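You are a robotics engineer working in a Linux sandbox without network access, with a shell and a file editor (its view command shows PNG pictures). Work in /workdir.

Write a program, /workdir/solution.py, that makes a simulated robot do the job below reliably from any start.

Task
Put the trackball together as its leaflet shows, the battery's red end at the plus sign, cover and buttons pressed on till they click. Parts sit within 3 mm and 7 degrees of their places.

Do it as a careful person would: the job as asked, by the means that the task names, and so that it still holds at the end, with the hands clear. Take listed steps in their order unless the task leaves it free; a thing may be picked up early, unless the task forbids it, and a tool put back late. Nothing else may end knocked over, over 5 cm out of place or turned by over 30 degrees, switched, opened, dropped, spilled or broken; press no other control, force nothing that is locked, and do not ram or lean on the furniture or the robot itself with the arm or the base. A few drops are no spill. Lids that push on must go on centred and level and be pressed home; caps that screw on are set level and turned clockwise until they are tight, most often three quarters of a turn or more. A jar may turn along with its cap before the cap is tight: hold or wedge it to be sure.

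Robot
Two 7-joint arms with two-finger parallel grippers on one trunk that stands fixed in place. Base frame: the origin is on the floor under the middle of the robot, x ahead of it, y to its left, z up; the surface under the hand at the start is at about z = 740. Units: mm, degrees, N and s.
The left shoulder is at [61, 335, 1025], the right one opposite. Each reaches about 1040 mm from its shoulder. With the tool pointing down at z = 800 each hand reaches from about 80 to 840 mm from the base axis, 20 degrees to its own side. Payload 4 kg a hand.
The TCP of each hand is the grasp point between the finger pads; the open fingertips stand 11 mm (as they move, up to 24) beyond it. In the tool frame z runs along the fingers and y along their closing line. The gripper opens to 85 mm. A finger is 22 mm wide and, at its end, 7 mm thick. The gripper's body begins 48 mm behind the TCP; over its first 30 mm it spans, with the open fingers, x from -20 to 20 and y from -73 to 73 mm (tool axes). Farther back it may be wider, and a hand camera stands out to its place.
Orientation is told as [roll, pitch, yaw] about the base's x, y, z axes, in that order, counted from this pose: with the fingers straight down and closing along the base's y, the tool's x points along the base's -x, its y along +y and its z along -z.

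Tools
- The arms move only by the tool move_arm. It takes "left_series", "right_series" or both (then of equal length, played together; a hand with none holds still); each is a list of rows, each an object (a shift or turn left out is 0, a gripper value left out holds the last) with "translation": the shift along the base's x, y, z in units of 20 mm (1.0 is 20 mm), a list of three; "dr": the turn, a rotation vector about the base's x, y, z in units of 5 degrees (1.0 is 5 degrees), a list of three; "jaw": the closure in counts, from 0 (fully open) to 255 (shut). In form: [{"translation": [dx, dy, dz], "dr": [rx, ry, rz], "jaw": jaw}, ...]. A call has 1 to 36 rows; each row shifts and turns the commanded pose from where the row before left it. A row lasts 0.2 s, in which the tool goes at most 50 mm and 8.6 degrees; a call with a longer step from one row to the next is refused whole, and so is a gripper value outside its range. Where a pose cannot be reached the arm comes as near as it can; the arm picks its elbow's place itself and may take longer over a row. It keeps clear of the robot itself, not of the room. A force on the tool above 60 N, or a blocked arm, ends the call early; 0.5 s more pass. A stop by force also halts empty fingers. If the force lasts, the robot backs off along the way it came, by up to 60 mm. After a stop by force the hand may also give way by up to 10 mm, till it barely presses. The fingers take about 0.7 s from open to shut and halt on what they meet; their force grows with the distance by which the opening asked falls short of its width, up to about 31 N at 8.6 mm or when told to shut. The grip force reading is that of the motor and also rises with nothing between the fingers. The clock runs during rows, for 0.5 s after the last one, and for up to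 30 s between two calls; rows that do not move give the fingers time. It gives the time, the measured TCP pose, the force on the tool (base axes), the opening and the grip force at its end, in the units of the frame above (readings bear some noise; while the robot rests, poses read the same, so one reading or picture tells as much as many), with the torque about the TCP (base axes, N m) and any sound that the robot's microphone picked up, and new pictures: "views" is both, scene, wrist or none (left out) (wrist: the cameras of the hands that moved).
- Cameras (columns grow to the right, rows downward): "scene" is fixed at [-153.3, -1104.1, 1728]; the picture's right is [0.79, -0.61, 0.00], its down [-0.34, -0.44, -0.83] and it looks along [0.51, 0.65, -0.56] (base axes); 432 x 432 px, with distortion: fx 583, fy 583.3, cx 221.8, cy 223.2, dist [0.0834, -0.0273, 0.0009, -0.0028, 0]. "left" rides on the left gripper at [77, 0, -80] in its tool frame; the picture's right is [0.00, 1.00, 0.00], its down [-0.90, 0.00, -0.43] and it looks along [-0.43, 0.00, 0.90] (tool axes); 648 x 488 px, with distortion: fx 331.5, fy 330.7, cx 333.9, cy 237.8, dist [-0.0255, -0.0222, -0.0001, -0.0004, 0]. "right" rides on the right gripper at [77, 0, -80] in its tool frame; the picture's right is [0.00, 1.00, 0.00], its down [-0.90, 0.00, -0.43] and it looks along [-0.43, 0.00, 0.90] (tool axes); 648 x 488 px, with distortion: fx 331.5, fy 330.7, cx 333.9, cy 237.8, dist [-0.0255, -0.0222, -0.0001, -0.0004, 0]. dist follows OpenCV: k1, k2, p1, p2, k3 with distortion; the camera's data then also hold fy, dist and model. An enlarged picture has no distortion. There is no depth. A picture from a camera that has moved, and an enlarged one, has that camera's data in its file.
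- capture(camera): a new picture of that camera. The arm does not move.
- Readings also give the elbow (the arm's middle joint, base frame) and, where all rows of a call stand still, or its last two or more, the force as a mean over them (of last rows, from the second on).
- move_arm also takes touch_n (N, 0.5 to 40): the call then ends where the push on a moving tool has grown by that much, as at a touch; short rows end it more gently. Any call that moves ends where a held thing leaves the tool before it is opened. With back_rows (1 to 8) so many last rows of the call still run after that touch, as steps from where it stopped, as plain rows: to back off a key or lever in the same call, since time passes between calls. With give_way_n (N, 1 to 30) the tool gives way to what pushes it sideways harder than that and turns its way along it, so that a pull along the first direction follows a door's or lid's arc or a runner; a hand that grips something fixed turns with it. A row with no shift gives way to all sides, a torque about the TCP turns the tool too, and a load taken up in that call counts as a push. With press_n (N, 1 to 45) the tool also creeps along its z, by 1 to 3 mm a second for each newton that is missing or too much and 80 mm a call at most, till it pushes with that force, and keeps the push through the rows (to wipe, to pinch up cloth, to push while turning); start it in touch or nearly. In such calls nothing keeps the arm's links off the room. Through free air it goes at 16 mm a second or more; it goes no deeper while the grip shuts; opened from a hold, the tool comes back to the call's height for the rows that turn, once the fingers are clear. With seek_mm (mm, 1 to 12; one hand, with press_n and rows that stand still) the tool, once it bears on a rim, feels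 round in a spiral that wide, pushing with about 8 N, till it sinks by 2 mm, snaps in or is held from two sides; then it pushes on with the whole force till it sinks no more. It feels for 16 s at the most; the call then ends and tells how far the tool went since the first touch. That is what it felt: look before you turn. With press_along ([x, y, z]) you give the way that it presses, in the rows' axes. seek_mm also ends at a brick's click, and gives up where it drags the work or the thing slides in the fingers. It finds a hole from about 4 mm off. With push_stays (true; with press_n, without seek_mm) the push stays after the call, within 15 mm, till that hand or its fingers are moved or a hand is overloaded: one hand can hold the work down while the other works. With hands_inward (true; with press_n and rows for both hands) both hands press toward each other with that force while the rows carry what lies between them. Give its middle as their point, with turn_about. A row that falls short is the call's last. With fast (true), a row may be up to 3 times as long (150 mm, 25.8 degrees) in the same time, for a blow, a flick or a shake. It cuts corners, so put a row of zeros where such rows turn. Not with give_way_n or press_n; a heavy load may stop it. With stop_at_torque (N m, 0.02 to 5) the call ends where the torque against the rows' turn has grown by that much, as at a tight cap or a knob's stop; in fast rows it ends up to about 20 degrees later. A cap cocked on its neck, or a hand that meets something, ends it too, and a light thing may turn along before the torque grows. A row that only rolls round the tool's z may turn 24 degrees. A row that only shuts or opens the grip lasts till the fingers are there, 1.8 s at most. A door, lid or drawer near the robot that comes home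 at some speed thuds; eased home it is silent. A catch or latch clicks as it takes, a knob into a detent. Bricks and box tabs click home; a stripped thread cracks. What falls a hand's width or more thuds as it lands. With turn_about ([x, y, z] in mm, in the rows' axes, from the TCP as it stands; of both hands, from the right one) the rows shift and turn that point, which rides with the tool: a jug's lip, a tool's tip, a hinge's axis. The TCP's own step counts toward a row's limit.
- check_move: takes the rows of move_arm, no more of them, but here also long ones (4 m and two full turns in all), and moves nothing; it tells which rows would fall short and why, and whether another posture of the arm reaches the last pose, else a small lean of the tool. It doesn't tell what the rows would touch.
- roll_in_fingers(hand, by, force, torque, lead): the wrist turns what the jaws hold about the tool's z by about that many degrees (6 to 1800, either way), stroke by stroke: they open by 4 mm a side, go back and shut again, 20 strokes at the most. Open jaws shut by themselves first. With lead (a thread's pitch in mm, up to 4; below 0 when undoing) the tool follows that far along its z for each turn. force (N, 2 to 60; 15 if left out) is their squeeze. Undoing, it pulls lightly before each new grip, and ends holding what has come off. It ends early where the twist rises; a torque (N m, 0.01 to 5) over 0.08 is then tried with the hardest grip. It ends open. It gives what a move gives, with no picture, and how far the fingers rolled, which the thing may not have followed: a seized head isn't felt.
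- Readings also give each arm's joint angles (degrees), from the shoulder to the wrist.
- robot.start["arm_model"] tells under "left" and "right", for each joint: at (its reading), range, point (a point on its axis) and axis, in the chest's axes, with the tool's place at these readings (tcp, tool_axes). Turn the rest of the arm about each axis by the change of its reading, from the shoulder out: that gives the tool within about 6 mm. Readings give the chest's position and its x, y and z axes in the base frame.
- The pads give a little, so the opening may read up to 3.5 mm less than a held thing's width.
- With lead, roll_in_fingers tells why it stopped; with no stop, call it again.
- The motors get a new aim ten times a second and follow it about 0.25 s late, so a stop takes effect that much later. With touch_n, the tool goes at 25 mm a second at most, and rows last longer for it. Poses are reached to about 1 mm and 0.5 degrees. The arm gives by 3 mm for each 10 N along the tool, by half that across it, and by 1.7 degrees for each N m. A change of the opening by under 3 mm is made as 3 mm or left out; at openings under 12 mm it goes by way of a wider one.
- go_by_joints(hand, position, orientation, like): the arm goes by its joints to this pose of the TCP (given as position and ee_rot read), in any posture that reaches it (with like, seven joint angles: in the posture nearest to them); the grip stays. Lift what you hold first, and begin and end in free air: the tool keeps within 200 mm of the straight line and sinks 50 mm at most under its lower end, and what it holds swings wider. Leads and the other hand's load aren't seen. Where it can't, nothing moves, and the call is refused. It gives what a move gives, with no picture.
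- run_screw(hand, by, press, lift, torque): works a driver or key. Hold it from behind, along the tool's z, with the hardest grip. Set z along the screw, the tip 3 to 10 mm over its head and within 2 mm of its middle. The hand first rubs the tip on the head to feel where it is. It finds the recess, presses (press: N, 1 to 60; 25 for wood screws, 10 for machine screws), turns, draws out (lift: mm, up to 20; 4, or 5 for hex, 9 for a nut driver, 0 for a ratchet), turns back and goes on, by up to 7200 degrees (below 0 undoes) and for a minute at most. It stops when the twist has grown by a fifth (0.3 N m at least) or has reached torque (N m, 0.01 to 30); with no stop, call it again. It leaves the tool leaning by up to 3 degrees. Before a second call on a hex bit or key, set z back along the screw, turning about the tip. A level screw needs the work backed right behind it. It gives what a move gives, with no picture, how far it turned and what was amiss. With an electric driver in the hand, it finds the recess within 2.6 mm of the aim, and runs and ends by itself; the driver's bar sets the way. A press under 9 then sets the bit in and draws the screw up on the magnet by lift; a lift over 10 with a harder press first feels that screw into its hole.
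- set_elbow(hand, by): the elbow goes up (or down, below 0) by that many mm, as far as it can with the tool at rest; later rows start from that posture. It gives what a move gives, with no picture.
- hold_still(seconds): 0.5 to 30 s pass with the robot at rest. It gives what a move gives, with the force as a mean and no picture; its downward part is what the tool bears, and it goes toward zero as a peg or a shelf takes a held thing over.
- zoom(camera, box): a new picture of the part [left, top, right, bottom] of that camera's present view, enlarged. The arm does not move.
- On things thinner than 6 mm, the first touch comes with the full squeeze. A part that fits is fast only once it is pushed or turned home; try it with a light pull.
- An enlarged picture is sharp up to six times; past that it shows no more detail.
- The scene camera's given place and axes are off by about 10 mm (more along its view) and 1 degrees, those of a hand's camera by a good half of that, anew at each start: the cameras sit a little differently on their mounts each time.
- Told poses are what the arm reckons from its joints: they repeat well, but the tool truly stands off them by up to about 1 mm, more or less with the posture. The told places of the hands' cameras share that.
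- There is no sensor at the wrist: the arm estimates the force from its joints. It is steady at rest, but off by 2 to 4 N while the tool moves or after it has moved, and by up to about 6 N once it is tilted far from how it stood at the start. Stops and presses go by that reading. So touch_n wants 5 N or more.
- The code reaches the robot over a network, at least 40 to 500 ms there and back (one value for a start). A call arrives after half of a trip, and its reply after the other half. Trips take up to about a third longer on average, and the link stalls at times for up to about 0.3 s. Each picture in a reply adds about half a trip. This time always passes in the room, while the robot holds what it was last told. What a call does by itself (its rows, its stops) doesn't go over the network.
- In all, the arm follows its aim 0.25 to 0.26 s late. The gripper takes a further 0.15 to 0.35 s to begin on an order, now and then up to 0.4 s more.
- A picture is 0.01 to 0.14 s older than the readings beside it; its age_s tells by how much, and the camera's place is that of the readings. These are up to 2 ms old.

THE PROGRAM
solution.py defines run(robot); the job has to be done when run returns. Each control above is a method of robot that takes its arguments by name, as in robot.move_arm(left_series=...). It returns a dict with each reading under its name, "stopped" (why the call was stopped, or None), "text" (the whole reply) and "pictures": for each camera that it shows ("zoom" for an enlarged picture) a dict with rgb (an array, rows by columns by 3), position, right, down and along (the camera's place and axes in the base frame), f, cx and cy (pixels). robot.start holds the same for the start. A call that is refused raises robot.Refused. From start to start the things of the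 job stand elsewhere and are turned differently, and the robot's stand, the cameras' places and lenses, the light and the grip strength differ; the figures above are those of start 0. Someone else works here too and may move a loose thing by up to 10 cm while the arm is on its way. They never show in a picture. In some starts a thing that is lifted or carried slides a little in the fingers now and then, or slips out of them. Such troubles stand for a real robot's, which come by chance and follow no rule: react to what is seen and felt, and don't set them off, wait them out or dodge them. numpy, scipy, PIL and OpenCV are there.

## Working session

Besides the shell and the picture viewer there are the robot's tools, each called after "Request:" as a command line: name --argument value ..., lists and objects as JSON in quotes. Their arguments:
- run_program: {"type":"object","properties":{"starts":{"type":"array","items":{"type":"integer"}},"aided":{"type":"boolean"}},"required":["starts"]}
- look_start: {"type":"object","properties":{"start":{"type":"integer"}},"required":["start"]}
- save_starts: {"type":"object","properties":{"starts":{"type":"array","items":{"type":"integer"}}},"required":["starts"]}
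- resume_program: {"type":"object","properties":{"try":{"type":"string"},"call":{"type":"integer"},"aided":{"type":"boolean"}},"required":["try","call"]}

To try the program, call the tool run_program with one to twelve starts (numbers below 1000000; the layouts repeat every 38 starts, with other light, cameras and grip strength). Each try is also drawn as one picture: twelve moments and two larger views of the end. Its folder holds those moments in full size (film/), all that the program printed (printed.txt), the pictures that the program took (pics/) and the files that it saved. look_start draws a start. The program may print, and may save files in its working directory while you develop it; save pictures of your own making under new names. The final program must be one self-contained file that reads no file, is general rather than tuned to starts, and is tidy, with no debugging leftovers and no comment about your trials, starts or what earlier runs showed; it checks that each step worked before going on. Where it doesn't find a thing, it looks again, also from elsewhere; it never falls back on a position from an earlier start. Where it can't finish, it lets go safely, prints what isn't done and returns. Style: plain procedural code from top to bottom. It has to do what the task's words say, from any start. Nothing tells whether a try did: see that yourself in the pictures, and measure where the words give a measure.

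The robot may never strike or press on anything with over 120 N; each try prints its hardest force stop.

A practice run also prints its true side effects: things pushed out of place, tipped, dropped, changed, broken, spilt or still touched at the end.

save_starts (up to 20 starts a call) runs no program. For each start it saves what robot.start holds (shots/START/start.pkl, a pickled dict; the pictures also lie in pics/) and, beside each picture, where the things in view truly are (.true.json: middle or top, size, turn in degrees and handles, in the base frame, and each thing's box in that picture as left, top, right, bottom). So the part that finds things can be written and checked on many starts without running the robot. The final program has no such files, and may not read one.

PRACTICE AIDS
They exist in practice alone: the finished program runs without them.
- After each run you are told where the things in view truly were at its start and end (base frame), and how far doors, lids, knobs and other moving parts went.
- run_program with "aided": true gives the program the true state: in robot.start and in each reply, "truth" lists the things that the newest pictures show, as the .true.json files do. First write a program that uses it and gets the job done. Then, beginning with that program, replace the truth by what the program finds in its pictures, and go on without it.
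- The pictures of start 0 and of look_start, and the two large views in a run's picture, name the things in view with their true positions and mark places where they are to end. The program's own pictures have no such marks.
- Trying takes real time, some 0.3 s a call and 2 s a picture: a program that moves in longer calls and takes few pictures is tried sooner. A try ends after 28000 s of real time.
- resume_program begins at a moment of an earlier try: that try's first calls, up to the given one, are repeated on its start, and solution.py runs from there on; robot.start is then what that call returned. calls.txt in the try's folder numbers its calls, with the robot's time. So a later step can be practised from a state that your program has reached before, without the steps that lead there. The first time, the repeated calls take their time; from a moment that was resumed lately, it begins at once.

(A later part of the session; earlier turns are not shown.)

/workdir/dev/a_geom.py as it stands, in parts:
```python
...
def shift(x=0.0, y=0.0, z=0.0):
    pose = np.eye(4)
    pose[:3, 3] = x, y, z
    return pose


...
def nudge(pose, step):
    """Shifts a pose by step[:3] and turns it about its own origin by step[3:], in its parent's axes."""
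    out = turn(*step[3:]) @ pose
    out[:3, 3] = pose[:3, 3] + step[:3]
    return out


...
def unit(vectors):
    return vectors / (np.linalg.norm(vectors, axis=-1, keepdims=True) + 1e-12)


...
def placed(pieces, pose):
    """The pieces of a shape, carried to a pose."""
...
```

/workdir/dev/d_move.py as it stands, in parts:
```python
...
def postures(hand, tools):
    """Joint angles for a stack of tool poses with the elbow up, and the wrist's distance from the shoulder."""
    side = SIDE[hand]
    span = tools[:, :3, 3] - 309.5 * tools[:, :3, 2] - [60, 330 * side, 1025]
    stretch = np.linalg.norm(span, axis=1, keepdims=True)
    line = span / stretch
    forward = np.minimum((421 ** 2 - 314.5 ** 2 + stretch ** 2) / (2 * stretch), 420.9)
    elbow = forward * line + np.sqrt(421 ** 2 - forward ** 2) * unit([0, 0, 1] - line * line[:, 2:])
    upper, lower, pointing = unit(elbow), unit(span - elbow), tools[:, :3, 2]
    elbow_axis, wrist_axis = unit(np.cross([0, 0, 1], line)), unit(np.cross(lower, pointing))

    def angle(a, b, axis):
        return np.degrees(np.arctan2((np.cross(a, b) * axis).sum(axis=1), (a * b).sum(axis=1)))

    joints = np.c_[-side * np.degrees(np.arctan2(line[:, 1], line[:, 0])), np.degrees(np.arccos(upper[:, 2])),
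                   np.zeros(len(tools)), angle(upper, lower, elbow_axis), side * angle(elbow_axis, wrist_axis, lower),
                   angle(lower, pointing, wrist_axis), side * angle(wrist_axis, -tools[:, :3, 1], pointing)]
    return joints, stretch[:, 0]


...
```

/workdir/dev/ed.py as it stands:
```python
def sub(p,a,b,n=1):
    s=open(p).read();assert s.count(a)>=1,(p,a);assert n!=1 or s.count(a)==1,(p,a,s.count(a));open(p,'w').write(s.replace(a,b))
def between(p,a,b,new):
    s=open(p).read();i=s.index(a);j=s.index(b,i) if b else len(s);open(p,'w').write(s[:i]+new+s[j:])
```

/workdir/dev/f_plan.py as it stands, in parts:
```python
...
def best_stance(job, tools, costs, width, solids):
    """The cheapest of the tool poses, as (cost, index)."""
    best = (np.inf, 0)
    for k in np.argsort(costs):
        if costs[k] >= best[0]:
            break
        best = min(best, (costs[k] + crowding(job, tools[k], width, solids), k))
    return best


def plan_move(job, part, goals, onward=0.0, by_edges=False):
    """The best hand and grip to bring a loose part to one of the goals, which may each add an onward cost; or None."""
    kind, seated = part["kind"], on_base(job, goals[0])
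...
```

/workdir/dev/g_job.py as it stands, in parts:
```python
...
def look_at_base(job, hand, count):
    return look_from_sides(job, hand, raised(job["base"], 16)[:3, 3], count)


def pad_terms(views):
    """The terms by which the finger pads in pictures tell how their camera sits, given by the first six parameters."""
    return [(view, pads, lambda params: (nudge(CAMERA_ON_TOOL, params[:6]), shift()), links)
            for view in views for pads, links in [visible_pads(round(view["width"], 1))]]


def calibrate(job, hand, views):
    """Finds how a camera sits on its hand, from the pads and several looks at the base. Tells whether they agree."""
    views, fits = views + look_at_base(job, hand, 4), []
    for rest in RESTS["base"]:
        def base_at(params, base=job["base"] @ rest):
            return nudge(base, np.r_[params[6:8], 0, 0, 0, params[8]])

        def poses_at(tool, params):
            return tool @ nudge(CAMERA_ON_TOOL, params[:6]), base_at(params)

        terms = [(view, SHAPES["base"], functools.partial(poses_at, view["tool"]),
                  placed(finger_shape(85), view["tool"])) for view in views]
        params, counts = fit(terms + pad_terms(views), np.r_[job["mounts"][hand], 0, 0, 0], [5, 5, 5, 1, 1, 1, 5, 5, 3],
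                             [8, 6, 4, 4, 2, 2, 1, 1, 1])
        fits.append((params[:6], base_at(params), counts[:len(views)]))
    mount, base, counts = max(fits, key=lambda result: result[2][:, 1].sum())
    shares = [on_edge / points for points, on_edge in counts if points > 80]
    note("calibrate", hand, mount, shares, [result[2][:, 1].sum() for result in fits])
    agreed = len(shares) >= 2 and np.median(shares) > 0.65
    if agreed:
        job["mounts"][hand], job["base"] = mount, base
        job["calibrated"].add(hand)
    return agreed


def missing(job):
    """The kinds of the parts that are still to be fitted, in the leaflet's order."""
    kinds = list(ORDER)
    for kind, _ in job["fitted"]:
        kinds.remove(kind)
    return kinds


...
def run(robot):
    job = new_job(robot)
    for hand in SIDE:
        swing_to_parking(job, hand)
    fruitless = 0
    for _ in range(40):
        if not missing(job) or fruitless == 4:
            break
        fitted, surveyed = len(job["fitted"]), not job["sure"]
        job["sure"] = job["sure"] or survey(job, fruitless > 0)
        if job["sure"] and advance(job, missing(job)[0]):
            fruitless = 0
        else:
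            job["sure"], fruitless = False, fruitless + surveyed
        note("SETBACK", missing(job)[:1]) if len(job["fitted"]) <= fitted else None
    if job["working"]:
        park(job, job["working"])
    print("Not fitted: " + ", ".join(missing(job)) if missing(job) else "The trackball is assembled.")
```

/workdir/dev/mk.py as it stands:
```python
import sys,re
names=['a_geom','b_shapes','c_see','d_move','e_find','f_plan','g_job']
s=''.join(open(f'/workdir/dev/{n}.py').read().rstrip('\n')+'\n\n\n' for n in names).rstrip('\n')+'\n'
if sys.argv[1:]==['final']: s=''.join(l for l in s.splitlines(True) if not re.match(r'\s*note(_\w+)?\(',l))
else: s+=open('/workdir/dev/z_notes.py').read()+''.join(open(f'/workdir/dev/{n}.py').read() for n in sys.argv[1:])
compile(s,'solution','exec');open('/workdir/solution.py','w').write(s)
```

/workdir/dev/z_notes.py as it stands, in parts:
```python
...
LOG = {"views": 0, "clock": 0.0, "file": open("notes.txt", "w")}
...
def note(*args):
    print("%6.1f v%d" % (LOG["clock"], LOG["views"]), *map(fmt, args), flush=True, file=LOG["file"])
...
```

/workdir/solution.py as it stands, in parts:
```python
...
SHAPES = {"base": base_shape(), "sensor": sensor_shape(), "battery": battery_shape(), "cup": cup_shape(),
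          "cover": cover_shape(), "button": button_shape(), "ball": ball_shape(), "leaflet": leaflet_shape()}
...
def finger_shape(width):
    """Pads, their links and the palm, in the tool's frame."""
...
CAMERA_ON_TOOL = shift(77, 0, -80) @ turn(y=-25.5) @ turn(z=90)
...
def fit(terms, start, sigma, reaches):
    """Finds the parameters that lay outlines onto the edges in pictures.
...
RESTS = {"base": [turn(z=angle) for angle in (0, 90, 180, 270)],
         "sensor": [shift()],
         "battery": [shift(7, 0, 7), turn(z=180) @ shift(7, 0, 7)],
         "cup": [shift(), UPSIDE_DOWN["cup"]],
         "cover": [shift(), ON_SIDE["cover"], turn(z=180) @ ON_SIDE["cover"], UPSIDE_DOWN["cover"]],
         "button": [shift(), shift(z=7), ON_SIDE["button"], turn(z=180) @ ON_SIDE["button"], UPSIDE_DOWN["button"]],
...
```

```bash
cd /workdir/dev && cat > /tmp/tidy2.py <<'EOF'
from ed import *
between("g_job.py", "def calibrate(job, hand, views):", "    shares = [on_edge / points", '''def fit_mount(job, hand, views, base):
    """Lays base and pads onto the views. Gives the camera's mount, the base's pose and the counts of each view."""
    def poses_at(tool, params):
        return tool @ nudge(CAMERA_ON_TOOL, params[:6]), nudge(base, np.r_[params[6:8], 0, 0, 0, params[8]])

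    terms = [(view, SHAPES["base"], functools.partial(poses_at, view["tool"]), placed(finger_shape(85), view["tool"]))
             for view in views]
    params, counts = fit(terms + pad_terms(views), np.r_[job["mounts"][hand], 0, 0, 0], [5, 5, 5, 1, 1, 1, 5, 5, 3],
                         [8, 6, 4, 4, 2, 2, 1, 1, 1])
    return params[:6], poses_at(shift(), params)[1], counts[:len(views)]


def calibrate(job, hand, views):
    """Finds how a camera sits on its hand, from the pads and several looks at the base. Tells whether they agree."""
    views = views + look_at_base(job, hand, 4)
    fits = [fit_mount(job, hand, views, job["base"] @ rest) for rest in RESTS["base"]]
    mount, base, counts = max(fits, key=lambda result: result[2][:, 1].sum())
''')
s = open("a_geom.py").read()
open("a_geom.py", "w").write('''"""Puts the trackball together in the leaflet's order: sensor, battery, cup, cover, buttons, ball.

The hand cameras find the base and the parts by their colours, and measure them by laying their outlines onto the
edges in the pictures. Each part is pinched, measured in the fingers, lowered by touch into its seat and looked at
again; cover and buttons are pressed till a click is heard. Whenever something is not as expected, the table is looked
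over again and the step is planned anew.
"""

''' + s)
sub("f_plan.py", "    return best\n\n\n\ndef plan_drag", "    return best\n\n\ndef plan_drag")
EOF
PYTHONPATH=. python3 /tmp/tidy2.py; python3 mk.py final && python3 - <<'EOF'
import ast,builtins,re
src=open('/workdir/solution.py').read();t=ast.parse(src)
top={n.name for n in t.body if isinstance(n,ast.FunctionDef)}|{x.id for n in t.body if isinstance(n,ast.Assign) for tt in n.targets for x in ast.walk(tt) if isinstance(x,ast.Name)}
used={n.id for n in ast.walk(t) if isinstance(n,ast.Name) and isinstance(n.ctx,ast.Load)}
print("unused top",top-used)
imports={(a.asname or a.name) for n in t.body if isinstance(n,(ast.Import,ast.ImportFrom)) for a in n.names}
print("unused imports",imports-used)
for f in t.body:
    if isinstance(f,ast.FunctionDef):
        st={n.id for n in ast.walk(f) if isinstance(n,ast.Name) and isinstance(n.ctx,ast.Store)}|{a.arg for n in ast.walk(f) if isinstance(n,ast.arguments) for a in n.args+([n.vararg] if n.vararg else [])+([n.kwarg] if n.kwarg else [])}|{n.name for n in ast.walk(f) if isinstance(n,ast.FunctionDef) and n is not f}
        ld={n.id for n in ast.walk(f) if isinstance(n,ast.Name) and isinstance(n.ctx,ast.Load)}
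        if st-ld-{'_'}: print(f.name,"unused",st-ld-{'_'})
        und=ld-st-top-imports-set(dir(builtins))
        if und: print(f.name,"undefined",und)
        if st&top: print(f.name,"shadows",st&top)
print(max(map(len,src.split("\n"))), len(re.findall(r'\n\n\n\n',src)))
EOF
python3 mk.py; cat u4.py | head -30
```

```text
unused top {'run'}
unused imports set()
postures shadows {'lower'}
run unused {'fitted'}
120 0
from dbg import *
import t9,time,re
G=loadall();G['note']=lambda *a:None;globals().update({k:v for k,v in G.items() if k[0]!='_'})
def case(run):
    s=int(run.split('start')[1]);V=loadviews(run)
    txt=open(glob.glob(f'/workdir/runs/{run}/notes.txt')[0]).read()
    m=re.search(r'v(\d+) PLAN',txt)
    if m and int(m[1])<len(V): n=int(m[1]);mounts=V[n]['mounts'];views=V[:6]
    elif run=='025_start52': mounts={'left':np.array([5.85,-1.82,-0.03,-0.04,-0.36,0.31]),'right':np.array([-4.2,2.3,1.23,0.07,0.13,0.42])};views=V[:6]
    else: mounts=V[-1]['mounts'];views=V[:6]
    return s,views,mounts,V
def test(run):
    s,views,mounts,V=case(run);T=t9.layout(s%38)
    job={'mounts':mounts,'leaflets':[],'work area':None,'fitted':[],'loose':[],'vain looks':[]}
    r=[];G['note']=lambda *a:r.append(a)
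    job['leaflets']=find_leaflet(job,views);o='%s leaf %s '%(run,(job['leaflets'][0][:2,3]-T['leaflets'][0][:2,3]).round() if job['leaflets'] else None)
    job['base']=find_base(job,views)
    if job['base'] is None: return o+'NO BASE'
    measure_base(job,views);o+='base %.1f sh %.2f'%(norm(job['base'][:2,3]-T['base'][:2,3]),r[-1][2])
    for kind in dict.fromkeys(ORDER):
        r.clear();P=find_parts(job,kind,ORDER.count(kind),views);tr=[middle_of(kind,p['pose']) for p in T['loose'] if p['kind']==kind]
        cand=[(min(norm(a[1][:2]-t[:2]) for t in tr) if tr else 0,a[3],a[5]) for a in r if a[0]=='  candidate']
        o+=' |%s '%kind[:3]+','.join('%.1f'%min([norm(middle_of(kind,p)-t) for t in tr] or [-1]) for p in P)+(' MISSING' if len(P)<ORDER.count(kind) else '')
        o+=' %s/%s'%(','.join('%d'%(100*c[1]) for c in cand if c[0]<14),'%d'%(100*max([c[1] for c in cand if c[0]>=14],default=0)))
        job['loose']+=[{'kind':kind,'pose':p} for p in P]
    room,head=map_clutter(job,views);cv2.imwrite(f'/tmp/room_{run}.png',np.dstack([(room>0)*255,(head>0)*160,(head>0)*160]).astype('uint8')[::-1,::-1])
    pts=np.array([[x,y,740] for x in range(360,800,4) for y in range(-400,450,4) if cv2.pointPolygonTest(T['work area'],(x,y),False)>0],float)
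    return o+' |bare %d'%(100*(room_at(room,pts)>0).mean())
if __name__=='__main__':
    from multiprocessing import Pool
```

```bash
cd /workdir/dev && cat > /tmp/tidy3.py <<'EOF'
from ed import *
sub("g_job.py", '''        fitted, surveyed = len(job["fitted"]), not job["sure"]
''', '''        surveyed = not job["sure"]
        note_round(job)
''')
sub("g_job.py", '''        note("SETBACK", missing(job)[:1]) if len(job["fitted"]) <= fitted else None
''', '''        note("SETBACK", missing(job)[:1]) if len(job["fitted"]) <= LOG["fitted"] else None
''')
open("z_notes.py", "a").write('''def note_round(job): LOG["fitted"] = len(job["fitted"])
''')
sub("d_move.py", '''    upper, lower, pointing = unit(elbow), unit(span - elbow), tools[:, :3, 2]
    elbow_axis, wrist_axis = unit(np.cross([0, 0, 1], line)), unit(np.cross(lower, pointing))''',
'''    upper, fore, pointing = unit(elbow), unit(span - elbow), tools[:, :3, 2]
    elbow_axis, wrist_axis = unit(np.cross([0, 0, 1], line)), unit(np.cross(fore, pointing))''')
sub("d_move.py", '''angle(upper, lower, elbow_axis), side * angle(elbow_axis, wrist_axis, lower),
                   angle(lower, pointing''', '''angle(upper, fore, elbow_axis), side * angle(elbow_axis, wrist_axis, fore),
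                   angle(fore, pointing''')
EOF
PYTHONPATH=. python3 /tmp/tidy3.py; python3 mk.py; tail -5 z_notes.py | cut -c1-120; timeout 550 python3 u4.py 034_start152 035_start180 2>&1 | tail -3
```

```text
    if not T: return ""
    if pose is None: return [(t["centre"], t["yaw"], t["tilt"]) for t in T]
    c = apply(pose, [0, 0, MID[kind]]); t = min(T, key=lambda t: norm(c - t["centre"]))
    return "ERR %s tilt true %s est %.1f" % (c - t["centre"], t["tilt"], math.degrees(math.asin(abs(pose[2, 0])) if kind
def note_round(job): LOG["fitted"] = len(job["fitted"])
    raise value
IndexError: list index out of range
```

Request:
run_program --starts '[190,191,192,193,194,195,196,197,198,199,200,201]'

```text
start 190: the program ran to its end; ended at 491 s after 279 calls; force stops 0; side effects: none; picture: runs/043_start190/film.png
truly, at the start (base frame, mm): trackball base middle [655.0, -89.0, 754.0], turned -86.0 degrees; sensor board middle [579.0, 111.0, 745.0], turned -96.0 degrees; blue battery middle [737.0, 30.0, 751.0], turned -95.0 degrees; bearing cup middle [655.0, 107.0, 748.0], turned -82.0 degrees; trackball ball middle [725.0, -242.0, 766.0], turned -92.0 degrees; palm cover middle [538.0, -265.0, 752.0], turned -86.0 degrees; click button middle [661.0, -213.0, 758.0], turned -90.0 degrees; click button middle [596.0, -230.0, 751.0], turned 5.0 degrees; wax tin middle [601.0, 205.0, 758.0], turned -90.0 degrees; red spring box middle [501.0, -435.0, 758.0], turned -85.0 degrees; button holder middle [661.0, -235.0, 747.0], turned -90.0 degrees; yellow switch box middle [406.0, -435.0, 758.0], turned -98.0 degrees; oil bottle middle [601.0, 278.0, 778.0], turned -90.0 degrees; green damper box middle [596.0, -435.0, 758.0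], turned -93.0 degrees; ball stand middle [725.0, -242.0, 744.0], turned -92.0 degrees; polish bottle middle [601.0, 345.0, 793.0], turned -90.0 degrees
truly, at the end (base frame, mm): trackball base middle [655.0, -89.0, 754.0], turned -86.0 degrees; sensor board middle [681.0, -87.0, 755.0], turned 94.0 degrees; blue battery middle [612.0, -92.0, 757.0], turned -86.0 degrees; bearing cup middle [681.0, -86.0, 769.0], turned -74.0 degrees; trackball ball middle [681.0, -86.0, 782.0], turned 2.0 degrees; palm cover middle [612.0, -92.0, 763.0], turned 94.0 degrees; click button middle [673.0, -40.0, 763.0], turned 94.0 degrees; click button middle [680.0, -134.0, 763.0], turned -86.0 degrees; yellow switch box middle [406.0, -435.0, 758.0], turned -98.0 degrees; teal keycap box middle [396.0, -545.0, 758.0], turned -86.0 degrees; red spring box middle [501.0, -435.0, 758.0], turned -85.0 degrees; purple cable box middle [491.0, -545.0, 758.0], turned -96.0 degrees; green damper box middle [596.0, -435.0, 758.0], turned -93.0 degrees; polish bottle middle [601.0, 345.0, 793.0], turned -90.0 degrees; orange stabiliser box middle [586.0, -545.0, 758.0], turned -87.0 degrees; brown carton left bottom flap middle [391.0, -725.0, 748.0], turned to 0.0 degrees (shut 90.0, open 0.0)
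truly, parts that move: brown carton left bottom flap turns from 90 (shut) to 0 (open) degrees: 0 at the start, 0 to 0 on the way, 0 at the end
The trackball is assembled.

start 191: the program ran to its end; ended at 410 s after 228 calls; force stops 0; side effects: none; picture: runs/043_start191/film.png
truly, at the start (base frame, mm): trackball base middle [535.0, -55.0, 754.0], turned -83.0 degrees; sensor board middle [636.0, 159.0, 745.0], turned -83.0 degrees; blue battery middle [632.0, 75.0, 751.0], turned -111.0 degrees; bearing cup middle [555.0, 136.0, 748.0], turned 15.0 degrees; trackball ball middle [630.0, -231.0, 762.0], turned -30.0 degrees; palm cover middle [467.0, -200.0, 752.0], turned -19.0 degrees; click button middle [555.0, -166.0, 758.0], turned -92.0 degrees; click button middle [554.0, -210.0, 758.0], turned -92.0 degrees; green damper box middle [496.0, -385.0, 758.0], turned -93.0 degrees; red spring box middle [401.0, -385.0, 758.0], turned -85.0 degrees; yellow switch box middle [306.0, -385.0, 758.0], turned -98.0 degrees; button holder middle [555.0, -188.0, 747.0], turned -92.0 degrees; orange stabiliser box middle [486.0, -495.0, 758.0], turned -87.0 degrees; purple cable box middle [391.0, -495.0, 758.0], turned -96.0 degrees; wax tin middle [501.0, 255.0, 758.0], turned -90.0 degrees; ball stand middle [631.0, -185.0, 744.0], turned -90.0 degrees
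truly, at the end (base frame, mm): trackball base middle [535.0, -55.0, 754.0], turned -82.0 degrees; sensor board middle [561.0, -52.0, 755.0], turned 97.0 degrees; bearing cup middle [561.0, -52.0, 769.0], turned 83.0 degrees; trackball ball middle [561.0, -52.0, 782.0], turned 157.0 degrees; palm cover middle [492.0, -61.0, 763.0], turned 98.0 degrees; click button middle [550.0, -6.0, 763.0], turned -84.0 degrees; click button middle [563.0, -99.0, 763.0], turned -83.0 degrees; purple cable box middle [391.0, -495.0, 758.0], turned -96.0 degrees; polish bottle middle [501.0, 395.0, 793.0], turned -90.0 degrees; teal keycap box middle [296.0, -495.0, 758.0], turned -86.0 degrees; red spring box middle [401.0, -385.0, 758.0], turned -85.0 degrees; orange stabiliser box middle [486.0, -495.0, 758.0], turned -87.0 degrees; yellow switch box middle [306.0, -385.0, 758.0], turned -98.0 degrees; green damper box middle [496.0, -385.0, 758.0], turned -93.0 degrees; oil bottle middle [501.0, 328.0, 778.0], turned -90.0 degrees; brown carton left wall middle [376.0, -675.0, 748.0], turned to 2.0 degrees (shut 90.0, open 0.0)
truly, parts that move: brown carton left wall turns from 90 (shut) to 0 (open) degrees: 2 at the start, 2 to 2 on the way, 2 at the end
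The trackball is assembled.

start 192: the program ran to its end; ended at 393 s after 245 calls; force stops 0; side effects: none; picture: runs/043_start192/film.png
truly, at the start (base frame, mm): trackball base middle [625.0, 0.0, 754.0], turned -84.0 degrees; sensor board middle [575.0, 113.0, 745.0], turned -121.0 degrees; blue battery middle [647.0, 124.0, 751.0], turned -68.0 degrees; bearing cup middle [536.0, 205.0, 748.0], turned 121.0 degrees; trackball ball middle [681.0, -200.0, 762.0], turned 100.0 degrees; palm cover middle [529.0, -132.0, 752.0], turned -83.0 degrees; click button middle [614.0, -111.0, 758.0], turned -90.0 degrees; click button middle [614.0, -156.0, 758.0], turned -90.0 degrees; green damper box middle [546.0, -335.0, 758.0], turned -93.0 degrees; red spring box middle [451.0, -335.0, 758.0], turned -85.0 degrees; orange stabiliser box middle [536.0, -445.0, 758.0], turned -87.0 degrees; purple cable box middle [441.0, -445.0, 758.0], turned -96.0 degrees; yellow switch box middle [356.0, -335.0, 758.0], turned -98.0 degrees; wax tin middle [551.0, 305.0, 758.0], turned -90.0 degrees; button holder middle [614.0, -133.0, 747.0], turned -90.0 degrees; oil bottle middle [551.0, 378.0, 778.0], turned -90.0 degrees
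truly, at the end (base frame, mm): trackball base middle [625.0, 0.0, 754.0], turned -84.0 degrees; sensor board middle [651.0, 2.0, 755.0], turned 96.0 degrees; bearing cup middle [651.0, 3.0, 769.0], turned -171.0 degrees; trackball ball middle [651.0, 3.0, 782.0], turned -71.0 degrees; palm cover middle [582.0, -5.0, 763.0], turned 96.0 degrees; click button middle [652.0, -44.0, 763.0], turned -85.0 degrees; click button middle [642.0, 49.0, 763.0], turned -85.0 degrees; teal keycap box middle [346.0, -445.0, 758.0], turned -86.0 degrees; purple cable box middle [441.0, -445.0, 758.0], turned -96.0 degrees; polish bottle middle [551.0, 445.0, 793.0], turned -90.0 degrees; yellow switch box middle [356.0, -335.0, 758.0], turned -98.0 degrees; red spring box middle [451.0, -335.0, 758.0], turned -85.0 degrees; orange stabiliser box middle [536.0, -445.0, 758.0], turned -87.0 degrees; oil bottle middle [551.0, 378.0, 778.0], turned -90.0 degrees; brown carton left bottom flap middle [341.0, -625.0, 748.0], turned to 0.0 degrees (shut 90.0, open 0.0); brown carton left wall middle [426.0, -625.0, 748.0], turned to 2.0 degrees (shut 90.0, open 0.0)
truly, parts that move: brown carton left bottom flap turns from 90 (shut) to 0 (open) degrees: 0 at the start, 0 to 0 on the way, 0 at the end; brown carton left wall turns from 90 (shut) to 0 (open) degrees: 2 at the start, 2 to 2 on the way, 2 at the end
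The trackball is assembled.

start 193: the program ran to its end; ended at 358 s after 231 calls; force stops 0; side effects: none; picture: runs/043_start193/film.png
truly, at the start (base frame, mm): trackball base middle [579.0, -74.0, 754.0], turned -82.0 degrees; sensor board middle [479.0, 101.0, 745.0], turned 26.0 degrees; blue battery middle [594.0, 114.0, 747.0], turned 146.0 degrees; bearing cup middle [548.0, 44.0, 748.0], turned 176.0 degrees; trackball ball middle [630.0, -252.0, 766.0], turned -87.0 degrees; palm cover middle [453.0, -208.0, 752.0], turned -88.0 degrees; click button middle [526.0, -225.0, 758.0], turned -102.0 degrees; click button middle [517.0, -268.0, 758.0], turned -102.0 degrees; wax tin middle [501.0, 205.0, 758.0], turned -90.0 degrees; green damper box middle [496.0, -435.0, 758.0], turned -93.0 degrees; card cradle middle [641.0, 50.0, 744.0], turned -90.0 degrees; oil bottle middle [501.0, 278.0, 778.0], turned -90.0 degrees; red spring box middle [401.0, -435.0, 758.0], turned -85.0 degrees; button holder middle [521.0, -246.0, 747.0], turned -102.0 degrees; orange stabiliser box middle [486.0, -545.0, 758.0], turned -87.0 degrees; ball stand middle [630.0, -252.0, 744.0], turned -87.0 degrees
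truly, at the end (base frame, mm): trackball base middle [579.0, -74.0, 754.0], turned -82.0 degrees; sensor board middle [605.0, -71.0, 755.0], turned -81.0 degrees; bearing cup middle [605.0, -72.0, 769.0], turned -112.0 degrees; trackball ball middle [605.0, -72.0, 782.0], turned 147.0 degrees; palm cover middle [536.0, -80.0, 763.0], turned 98.0 degrees; click button middle [593.0, -24.0, 763.0], turned -82.0 degrees; click button middle [607.0, -117.0, 763.0], turned 98.0 degrees; red spring box middle [401.0, -435.0, 758.0], turned -85.0 degrees; purple cable box middle [391.0, -545.0, 758.0], turned -96.0 degrees; yellow switch box middle [306.0, -435.0, 758.0], turned -98.0 degrees; teal keycap box middle [296.0, -545.0, 758.0], turned -86.0 degrees; green damper box middle [496.0, -435.0, 758.0], turned -93.0 degrees; polish bottle middle [501.0, 345.0, 793.0], turned -90.0 degrees; orange stabiliser box middle [486.0, -545.0, 758.0], turned -87.0 degrees; oil bottle middle [501.0, 278.0, 778.0], turned -90.0 degrees; brown carton left wall middle [376.0, -725.0, 748.0], turned to 2.0 degrees (shut 90.0, open 0.0)
truly, parts that move: brown carton left wall turns from 90 (shut) to 0 (open) degrees: 2 at the start, 2 to 2 on the way, 2 at the end
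The trackball is assembled.

start 194: the program ran to its end; ended at 382 s after 234 calls; force stops 0; side effects: none; picture: runs/043_start194/film.png
truly, at the start (base frame, mm): trackball base middle [535.0, 51.0, 754.0], turned 84.0 degrees; sensor board middle [584.0, 216.0, 745.0], turned -142.0 degrees; blue battery middle [651.0, 111.0, 747.0], turned 104.0 degrees; bearing cup middle [500.0, 225.0, 748.0], turned 173.0 degrees; trackball ball middle [630.0, -141.0, 762.0], turned 59.0 degrees; palm cover middle [471.0, -96.0, 752.0], turned -82.0 degrees; click button middle [561.0, -63.0, 758.0], turned -90.0 degrees; click button middle [561.0, -107.0, 758.0], turned -90.0 degrees; green damper box middle [496.0, -285.0, 758.0], turned -93.0 degrees; red spring box middle [401.0, -285.0, 758.0], turned -85.0 degrees; orange stabiliser box middle [486.0, -395.0, 758.0], turned -87.0 degrees; purple cable box middle [391.0, -395.0, 758.0], turned -96.0 degrees; yellow switch box middle [306.0, -285.0, 758.0], turned -98.0 degrees; button holder middle [561.0, -85.0, 747.0], turned -90.0 degrees; card cradle middle [641.0, 200.0, 744.0], turned -90.0 degrees; wax tin middle [501.0, 355.0, 758.0], turned -90.0 degrees
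truly, at the end (base frame, mm): trackball base middle [535.0, 50.0, 754.0], turned 84.0 degrees; sensor board middle [510.0, 53.0, 755.0], turned -96.0 degrees; bearing cup middle [510.0, 52.0, 769.0], turned 47.0 degrees; trackball ball middle [510.0, 52.0, 782.0], turned 38.0 degrees; palm cover middle [578.0, 46.0, 763.0], turned -96.0 degrees; click button middle [509.0, 6.0, 763.0], turned -96.0 degrees; click button middle [518.0, 99.0, 763.0], turned 84.0 degrees; purple cable box middle [391.0, -395.0, 758.0], turned -96.0 degrees; teal keycap box middle [296.0, -395.0, 758.0], turned -86.0 degrees; brown carton left wall middle [376.0, -575.0, 748.0], turned to 2.0 degrees (shut 90.0, open 0.0); orange stabiliser box middle [486.0, -395.0, 758.0], turned -87.0 degrees; brown carton left top flap middle [461.0, -575.0, 748.0], turned to 0.0 degrees (shut 90.0, open 0.0); brown carton left bottom flap middle [291.0, -575.0, 748.0], turned to 0.0 degrees (shut 90.0, open 0.0); wax tin middle [501.0, 355.0, 758.0], turned -90.0 degrees; brown carton middle [376.0, -610.0, 742.0], turned -90.0 degrees; red spring box middle [401.0, -285.0, 758.0], turned -85.0 degrees
truly, parts that move: brown carton left wall turns from 90 (shut) to 0 (open) degrees: 2 at the start, 2 to 2 on the way, 2 at the end; brown carton left top flap turns from 90 (shut) to 0 (open) degrees: 0 at the start, 0 to 0 on the way, 0 at the end; brown carton left bottom flap turns from 90 (shut) to 0 (open) degrees: 0 at the start, 0 to 0 on the way, 0 at the end
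The trackball is assembled.

start 195: the program ran to its end; ended at 388 s after 227 calls; force stops 0; side effects: none; picture: runs/043_start195/film.png
truly, at the start (base frame, mm): trackball base middle [545.0, 132.0, 754.0], turned -98.0 degrees; sensor board middle [585.0, 314.0, 745.0], turned 131.0 degrees; blue battery middle [521.0, 269.0, 747.0], turned -142.0 degrees; bearing cup middle [517.0, 333.0, 748.0], turned 175.0 degrees; trackball ball middle [641.0, -52.0, 766.0], turned -73.0 degrees; palm cover middle [483.0, -14.0, 752.0], turned -83.0 degrees; click button middle [569.0, 19.0, 758.0], turned -92.0 degrees; click button middle [560.0, -45.0, 757.0], turned -114.0 degrees; wax tin middle [501.0, 405.0, 758.0], turned -90.0 degrees; card cradle middle [641.0, 250.0, 744.0], turned -90.0 degrees; oil bottle middle [501.0, 478.0, 778.0], turned -90.0 degrees; button holder middle [569.0, -3.0, 747.0], turned -92.0 degrees; green damper box middle [496.0, -235.0, 758.0], turned -93.0 degrees; ball stand middle [641.0, -52.0, 744.0], turned -73.0 degrees; polish bottle middle [501.0, 545.0, 793.0], turned -90.0 degrees; red spring box middle [401.0, -235.0, 758.0], turned -85.0 degrees
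truly, at the end (base frame, mm): trackball base middle [545.0, 132.0, 754.0], turned -98.0 degrees; sensor board middle [571.0, 129.0, 755.0], turned 82.0 degrees; bearing cup middle [571.0, 128.0, 769.0], turned 166.0 degrees; trackball ball middle [571.0, 128.0, 782.0], turned 85.0 degrees; palm cover middle [503.0, 138.0, 763.0], turned 82.0 degrees; click button middle [561.0, 83.0, 763.0], turned -99.0 degrees; click button middle [573.0, 176.0, 763.0], turned -99.0 degrees; polish bottle middle [501.0, 545.0, 793.0], turned -90.0 degrees; oil bottle middle [501.0, 478.0, 778.0], turned -90.0 degrees; brown carton left wall middle [376.0, -525.0, 748.0], turned to 2.0 degrees (shut 90.0, open 0.0); brown carton left top flap middle [461.0, -525.0, 748.0], turned to 0.0 degrees (shut 90.0, open 0.0); purple cable box middle [391.0, -345.0, 758.0], turned -96.0 degrees; brown carton left bottom flap middle [291.0, -525.0, 748.0], turned to 0.0 degrees (shut 90.0, open 0.0); brown carton middle [376.0, -560.0, 742.0], turned -90.0 degrees; wax tin middle [501.0, 405.0, 758.0], turned -90.0 degrees; teal keycap box middle [296.0, -345.0, 758.0], turned -86.0 degrees
truly, parts that move: brown carton left wall turns from 90 (shut) to 0 (open) degrees: 2 at the start, 2 to 2 on the way, 2 at the end; brown carton left top flap turns from 90 (shut) to 0 (open) degrees: 0 at the start, 0 to 0 on the way, 0 at the end; brown carton left bottom flap turns from 90 (shut) to 0 (open) degrees: 0 at the start, 0 to 0 on the way, 0 at the end; brown carton front bottom flap turns from 90 (shut) to 0 (open) degrees: 0 at the start, 0 to 0 on the way, 0 at the end
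The trackball is assembled.

start 196: the program ran to its end; ended at 401 s after 243 calls; force stops 0; side effects: none; picture: runs/043_start196/film.png
truly, at the start (base frame, mm): trackball base middle [568.0, 170.0, 754.0], turned 19.0 degrees; sensor board middle [682.0, 322.0, 745.0], turned -141.0 degrees; blue battery middle [692.0, 137.0, 747.0], turned -163.0 degrees; bearing cup middle [516.0, 307.0, 748.0], turned 68.0 degrees; trackball ball middle [686.0, 8.0, 766.0], turned -97.0 degrees; palm cover middle [516.0, -13.0, 752.0], turned 174.0 degrees; click button middle [609.0, 20.0, 758.0], turned -80.0 degrees; click button middle [603.0, -56.0, 754.0], turned 7.0 degrees; red spring box middle [451.0, -235.0, 758.0], turned -85.0 degrees; yellow switch box middle [356.0, -235.0, 758.0], turned -98.0 degrees; green damper box middle [546.0, -235.0, 758.0], turned -93.0 degrees; wax tin middle [551.0, 405.0, 758.0], turned -90.0 degrees; button holder middle [613.0, -1.0, 747.0], turned -80.0 degrees; oil bottle middle [551.0, 478.0, 778.0], turned -90.0 degrees; polish bottle middle [551.0, 545.0, 793.0], turned -90.0 degrees; purple cable box middle [441.0, -345.0, 758.0], turned -96.0 degrees
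truly, at the end (base frame, mm): trackball base middle [567.0, 170.0, 754.0], turned 19.0 degrees; sensor board middle [558.0, 195.0, 755.0], turned 19.0 degrees; bearing cup middle [560.0, 195.0, 769.0], turned -122.0 degrees; trackball ball middle [560.0, 195.0, 782.0], turned -78.0 degrees; palm cover middle [581.0, 129.0, 763.0], turned -161.0 degrees; click button middle [605.0, 206.0, 763.0], turned 19.0 degrees; click button middle [516.0, 176.0, 763.0], turned -162.0 degrees; brown carton left bottom flap middle [341.0, -525.0, 748.0], turned to 0.0 degrees (shut 90.0, open 0.0); brown carton left wall middle [426.0, -525.0, 748.0], turned to 2.0 degrees (shut 90.0, open 0.0); teal keycap box middle [346.0, -345.0, 758.0], turned -86.0 degrees; purple cable box middle [441.0, -345.0, 758.0], turned -96.0 degrees; brown carton front bottom flap middle [337.0, -560.0, 742.0], turned to 0.0 degrees (shut 90.0, open 0.0); brown carton middle [426.0, -560.0, 742.0], turned -90.0 degrees; polish bottle middle [551.0, 545.0, 793.0], turned -90.0 degrees; oil bottle middle [551.0, 478.0, 778.0], turned -90.0 degrees; brown carton left top flap middle [511.0, -525.0, 748.0], turned to 0.0 degrees (shut 90.0, open 0.0)
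truly, parts that move: brown carton left bottom flap turns from 90 (shut) to 0 (open) degrees: 0 at the start, 0 to 0 on the way, 0 at the end; brown carton left wall turns from 90 (shut) to 0 (open) degrees: 2 at the start, 2 to 2 on the way, 2 at the end; brown carton front bottom flap turns from 90 (shut) to 0 (open) degrees: 0 at the start, 0 to 0 on the way, 0 at the end; brown carton left top flap turns from 90 (shut) to 0 (open) degrees: 0 at the start, 0 to 0 on the way, 0 at the end; brown carton front top flap turns from 90 (shut) to 0 (open) degrees: 0 at the start, 0 to 0 on the way, 0 at the end
The trackball is assembled.

start 197: the program ran to its end; ended at 347 s after 232 calls; force stops 0; side effects: none; picture: runs/043_start197/film.png
truly, at the start (base frame, mm): trackball base middle [638.0, -34.0, 754.0], turned -179.0 degrees; sensor board middle [615.0, 74.0, 745.0], turned 175.0 degrees; blue battery middle [738.0, 155.0, 747.0], turned -154.0 degrees; bearing cup middle [593.0, 180.0, 748.0], turned 156.0 degrees; trackball ball middle [734.0, -222.0, 762.0], turned -106.0 degrees; palm cover middle [560.0, -183.0, 752.0], turned -92.0 degrees; click button middle [658.0, -148.0, 758.0], turned -92.0 degrees; click button middle [656.0, -254.0, 751.0], turned 43.0 degrees; wax tin middle [601.0, 255.0, 758.0], turned -90.0 degrees; oil bottle middle [601.0, 328.0, 778.0], turned -90.0 degrees; polish bottle middle [601.0, 395.0, 793.0], turned -90.0 degrees; red spring box middle [501.0, -385.0, 758.0], turned -85.0 degrees; yellow switch box middle [406.0, -385.0, 758.0], turned -98.0 degrees; green damper box middle [596.0, -385.0, 758.0], turned -93.0 degrees; button holder middle [657.0, -170.0, 747.0], turned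 -92.0 degrees; card cradle middle [741.0, 100.0, 744.0], turned -90.0 degrees
truly, at the end (base frame, mm): trackball base middle [638.0, -34.0, 754.0], turned -179.0 degrees; sensor board middle [638.0, -61.0, 755.0], turned 1.0 degrees; blue battery middle [637.0, 8.0, 757.0], turned -179.0 degrees; bearing cup middle [639.0, -60.0, 769.0], turned 129.0 degrees; trackball ball middle [639.0, -60.0, 782.0], turned -149.0 degrees; palm cover middle [637.0, 9.0, 763.0], turned 1.0 degrees; click button middle [591.0, -57.0, 763.0], turned 1.0 degrees; click button middle [685.0, -55.0, 763.0], turned 1.0 degrees; teal keycap box middle [396.0, -495.0, 758.0], turned -86.0 degrees; yellow switch box middle [406.0, -385.0, 758.0], turned -98.0 degrees; purple cable box middle [491.0, -495.0, 758.0], turned -96.0 degrees; red spring box middle [501.0, -385.0, 758.0], turned -85.0 degrees; polish bottle middle [601.0, 395.0, 793.0], turned -90.0 degrees; orange stabiliser box middle [586.0, -495.0, 758.0], turned -87.0 degrees; brown carton left bottom flap middle [391.0, -675.0, 748.0], turned to 0.0 degrees (shut 90.0, open 0.0); green damper box middle [596.0, -385.0, 758.0], turned -93.0 degrees
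truly, parts that move: brown carton left bottom flap turns from 90 (shut) to 0 (open) degrees: 0 at the start, 0 to 0 on the way, 0 at the end
The trackball is assembled.

start 198: the program ran to its end; ended at 385 s after 229 calls; force stops 0; side effects: none; picture: runs/043_start198/film.png
truly, at the start (base frame, mm): trackball base middle [581.0, 10.0, 754.0], turned -90.0 degrees; sensor board middle [620.0, 223.0, 745.0], turned 28.0 degrees; blue battery middle [625.0, 104.0, 747.0], turned 8.0 degrees; bearing cup middle [531.0, 199.0, 748.0], turned 86.0 degrees; trackball ball middle [626.0, -163.0, 766.0], turned -95.0 degrees; palm cover middle [459.0, -119.0, 752.0], turned -52.0 degrees; click button middle [534.0, -100.0, 757.0], turned -165.0 degrees; click button middle [554.0, -163.0, 758.0], turned -86.0 degrees; green damper box middle [496.0, -335.0, 758.0], turned -93.0 degrees; red spring box middle [401.0, -335.0, 758.0], turned -85.0 degrees; button holder middle [553.0, -141.0, 747.0], turned -86.0 degrees; ball stand middle [626.0, -163.0, 744.0], turned -95.0 degrees; orange stabiliser box middle [486.0, -445.0, 758.0], turned -87.0 degrees; yellow switch box middle [306.0, -335.0, 758.0], turned -98.0 degrees; purple cable box middle [391.0, -445.0, 758.0], turned -96.0 degrees; wax tin middle [501.0, 305.0, 758.0], turned -90.0 degrees
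truly, at the end (base frame, mm): trackball base middle [581.0, 10.0, 754.0], turned -90.0 degrees; sensor board middle [607.0, 11.0, 755.0], turned 90.0 degrees; bearing cup middle [607.0, 11.0, 769.0], turned 144.0 degrees; trackball ball middle [607.0, 11.0, 782.0], turned -81.0 degrees; palm cover middle [538.0, 10.0, 763.0], turned 90.0 degrees; click button middle [603.0, -37.0, 763.0], turned -90.0 degrees; click button middle [603.0, 57.0, 763.0], turned 90.0 degrees; polish bottle middle [501.0, 445.0, 793.0], turned -90.0 degrees; purple cable box middle [391.0, -445.0, 758.0], turned -96.0 degrees; teal keycap box middle [296.0, -445.0, 758.0], turned -86.0 degrees; orange stabiliser box middle [486.0, -445.0, 758.0], turned -87.0 degrees; oil bottle middle [501.0, 378.0, 778.0], turned -90.0 degrees; red spring box middle [401.0, -335.0, 758.0], turned -85.0 degrees; yellow switch box middle [306.0, -335.0, 758.0], turned -98.0 degrees; brown carton left wall middle [376.0, -625.0, 748.0], turned to 2.0 degrees (shut 90.0, open 0.0); green damper box middle [496.0, -335.0, 758.0], turned -93.0 degrees
truly, parts that move: brown carton left wall turns from 90 (shut) to 0 (open) degrees: 2 at the start, 2 to 2 on the way, 2 at the end
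The trackball is assembled.

start 199: the program ran to its end; ended at 389 s after 234 calls; force stops 0; side effects: none; picture: runs/043_start199/film.png
truly, at the start (base frame, mm): trackball base middle [643.0, 32.0, 754.0], turned -83.0 degrees; sensor board middle [599.0, 236.0, 745.0], turned 111.0 degrees; blue battery middle [690.0, 191.0, 751.0], turned -119.0 degrees; bearing cup middle [616.0, 151.0, 748.0], turned -175.0 degrees; trackball ball middle [739.0, -189.0, 762.0], turned 47.0 degrees; palm cover middle [566.0, -205.0, 752.0], turned -20.0 degrees; click button middle [563.0, -94.0, 751.0], turned -117.0 degrees; click button middle [672.0, -184.0, 757.0], turned 155.0 degrees; yellow switch box middle [406.0, -335.0, 758.0], turned -98.0 degrees; red spring box middle [501.0, -335.0, 758.0], turned -85.0 degrees; wax tin middle [601.0, 305.0, 758.0], turned -90.0 degrees; green damper box middle [596.0, -335.0, 758.0], turned -93.0 degrees; button holder middle [659.0, -144.0, 747.0], turned -91.0 degrees; oil bottle middle [601.0, 378.0, 778.0], turned -90.0 degrees; card cradle middle [690.0, 191.0, 744.0], turned -119.0 degrees; teal keycap box middle [396.0, -445.0, 758.0], turned -86.0 degrees
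truly, at the end (base frame, mm): trackball base middle [643.0, 32.0, 754.0], turned -83.0 degrees; sensor board middle [670.0, 35.0, 755.0], turned -83.0 degrees; bearing cup middle [668.0, 35.0, 769.0], turned -107.0 degrees; trackball ball middle [668.0, 35.0, 782.0], turned 113.0 degrees; palm cover middle [601.0, 27.0, 763.0], turned -83.0 degrees; click button middle [659.0, 81.0, 763.0], turned -83.0 degrees; click button middle [671.0, -12.0, 763.0], turned 97.0 degrees; teal keycap box middle [396.0, -445.0, 758.0], turned -86.0 degrees; purple cable box middle [491.0, -445.0, 758.0], turned -96.0 degrees; yellow switch box middle [406.0, -335.0, 758.0], turned -98.0 degrees; brown carton left bottom flap middle [391.0, -625.0, 748.0], turned to 0.0 degrees (shut 90.0, open 0.0); red spring box middle [501.0, -335.0, 758.0], turned -85.0 degrees; polish bottle middle [601.0, 445.0, 793.0], turned -90.0 degrees; brown carton left wall middle [476.0, -625.0, 748.0], turned to 2.0 degrees (shut 90.0, open 0.0); orange stabiliser box middle [586.0, -445.0, 758.0], turned -87.0 degrees; brown carton front bottom flap middle [387.0, -660.0, 742.0], turned to 0.0 degrees (shut 90.0, open 0.0)
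truly, parts that move: brown carton left bottom flap turns from 90 (shut) to 0 (open) degrees: 0 at the start, 0 to 0 on the way, 0 at the end; brown carton left wall turns from 90 (shut) to 0 (open) degrees: 2 at the start, 2 to 2 on the way, 2 at the end; brown carton front bottom flap turns from 90 (shut) to 0 (open) degrees: 0 at the start, 0 to 0 on the way, 0 at the end
The trackball is assembled.

start 200: the program ran to its end; ended at 403 s after 231 calls; force stops 0; side effects: none; picture: runs/043_start200/film.png
truly, at the start (base frame, mm): trackball base middle [630.0, 94.0, 754.0], turned -92.0 degrees; sensor board middle [508.0, 123.0, 745.0], turned 138.0 degrees; blue battery middle [632.0, 205.0, 747.0], turned 119.0 degrees; bearing cup middle [517.0, 216.0, 748.0], turned -17.0 degrees; trackball ball middle [689.0, -53.0, 766.0], turned -73.0 degrees; palm cover middle [514.0, -163.0, 752.0], turned -125.0 degrees; click button middle [567.0, -49.0, 750.0], turned 39.0 degrees; click button middle [601.0, -143.0, 750.0], turned 20.0 degrees; wax tin middle [551.0, 355.0, 758.0], turned -90.0 degrees; oil bottle middle [551.0, 428.0, 778.0], turned -90.0 degrees; polish bottle middle [551.0, 495.0, 793.0], turned -90.0 degrees; button holder middle [616.0, -77.0, 747.0], turned -93.0 degrees; green damper box middle [546.0, -285.0, 758.0], turned -93.0 degrees; card cradle middle [691.0, 200.0, 744.0], turned -90.0 degrees; red spring box middle [451.0, -285.0, 758.0], turned -85.0 degrees; ball stand middle [689.0, -53.0, 744.0], turned -73.0 degrees
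truly, at the end (base frame, mm): trackball base middle [630.0, 94.0, 754.0], turned -92.0 degrees; sensor board middle [657.0, 93.0, 755.0], turned -92.0 degrees; bearing cup middle [656.0, 94.0, 769.0], turned 41.0 degrees; trackball ball middle [656.0, 94.0, 782.0], turned -74.0 degrees; palm cover middle [587.0, 96.0, 763.0], turned -92.0 degrees; click button middle [654.0, 141.0, 763.0], turned 88.0 degrees; click button middle [651.0, 47.0, 763.0], turned 88.0 degrees; teal keycap box middle [346.0, -395.0, 758.0], turned -86.0 degrees; purple cable box middle [441.0, -395.0, 758.0], turned -96.0 degrees; brown carton left bottom flap middle [341.0, -575.0, 748.0], turned to 0.0 degrees (shut 90.0, open 0.0); brown carton left wall middle [426.0, -575.0, 748.0], turned to 2.0 degrees (shut 90.0, open 0.0); oil bottle middle [551.0, 428.0, 778.0], turned -90.0 degrees; orange stabiliser box middle [536.0, -395.0, 758.0], turned -87.0 degrees; brown carton front bottom flap middle [337.0, -610.0, 742.0], turned to 0.0 degrees (shut 90.0, open 0.0); brown carton middle [426.0, -610.0, 742.0], turned -90.0 degrees; brown carton left top flap middle [511.0, -575.0, 748.0], turned to 0.0 degrees (shut 90.0, open 0.0)
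truly, parts that move: brown carton left wall turns from 90 (shut) to 0 (open) degrees: 2 at the start, 2 to 2 on the way, 2 at the end; brown carton left top flap turns from 90 (shut) to 0 (open) degrees: 0 at the start, 0 to 0 on the way, 0 at the end; brown carton left bottom flap turns from 90 (shut) to 0 (open) degrees: 0 at the start, 0 to 0 on the way, 0 at the end; brown carton front bottom flap turns from 90 (shut) to 0 (open) degrees: 0 at the start, 0 to 0 on the way, 0 at the end
The trackball is assembled.

start 201: the program ran to its end; ended at 390 s after 223 calls; force stops 0; side effects: none; picture: runs/043_start201/film.png
truly, at the start (base frame, mm): trackball base middle [679.0, 17.0, 754.0], turned -95.0 degrees; sensor board middle [560.0, 54.0, 745.0], turned 135.0 degrees; blue battery middle [716.0, 216.0, 747.0], turned -69.0 degrees; bearing cup middle [612.0, 168.0, 748.0], turned 12.0 degrees; trackball ball middle [727.0, -139.0, 766.0], turned -92.0 degrees; palm cover middle [560.0, -114.0, 752.0], turned -121.0 degrees; click button middle [646.0, -110.0, 758.0], turned -87.0 degrees; click button middle [649.0, -154.0, 758.0], turned -87.0 degrees; wax tin middle [601.0, 305.0, 758.0], turned -90.0 degrees; red spring box middle [501.0, -335.0, 758.0], turned -85.0 degrees; oil bottle middle [601.0, 378.0, 778.0], turned -90.0 degrees; yellow switch box middle [406.0, -335.0, 758.0], turned -98.0 degrees; green damper box middle [596.0, -335.0, 758.0], turned -93.0 degrees; polish bottle middle [601.0, 445.0, 793.0], turned -90.0 degrees; purple cable box middle [491.0, -445.0, 758.0], turned -96.0 degrees; teal keycap box middle [396.0, -445.0, 758.0], turned -86.0 degrees
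truly, at the end (base frame, mm): trackball base middle [679.0, 17.0, 754.0], turned -96.0 degrees; sensor board middle [705.0, 14.0, 755.0], turned -96.0 degrees; bearing cup middle [704.0, 14.0, 769.0], turned -25.0 degrees; trackball ball middle [704.0, 14.0, 782.0], turned -98.0 degrees; palm cover middle [636.0, 21.0, 763.0], turned -96.0 degrees; click button middle [705.0, 62.0, 763.0], turned -96.0 degrees; click button middle [696.0, -32.0, 763.0], turned 85.0 degrees; teal keycap box middle [396.0, -445.0, 758.0], turned -86.0 degrees; purple cable box middle [491.0, -445.0, 758.0], turned -96.0 degrees; yellow switch box middle [406.0, -335.0, 758.0], turned -98.0 degrees; brown carton left bottom flap middle [391.0, -625.0, 748.0], turned to 0.0 degrees (shut 90.0, open 0.0); red spring box middle [501.0, -335.0, 758.0], turned -85.0 degrees; polish bottle middle [601.0, 445.0, 793.0], turned -90.0 degrees; brown carton left wall middle [476.0, -625.0, 748.0], turned to 2.0 degrees (shut 90.0, open 0.0); orange stabiliser box middle [586.0, -445.0, 758.0], turned -87.0 degrees; brown carton front bottom flap middle [387.0, -660.0, 742.0], turned to 0.0 degrees (shut 90.0, open 0.0)
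truly, parts that move: brown carton left bottom flap turns from 90 (shut) to 0 (open) degrees: 0 at the start, 0 to 0 on the way, 0 at the end; brown carton left wall turns from 90 (shut) to 0 (open) degrees: 2 at the start, 2 to 2 on the way, 2 at the end; brown carton front bottom flap turns from 90 (shut) to 0 (open) degrees: 0 at the start, 0 to 0 on the way, 0 at the end
The trackball is assembled.
```

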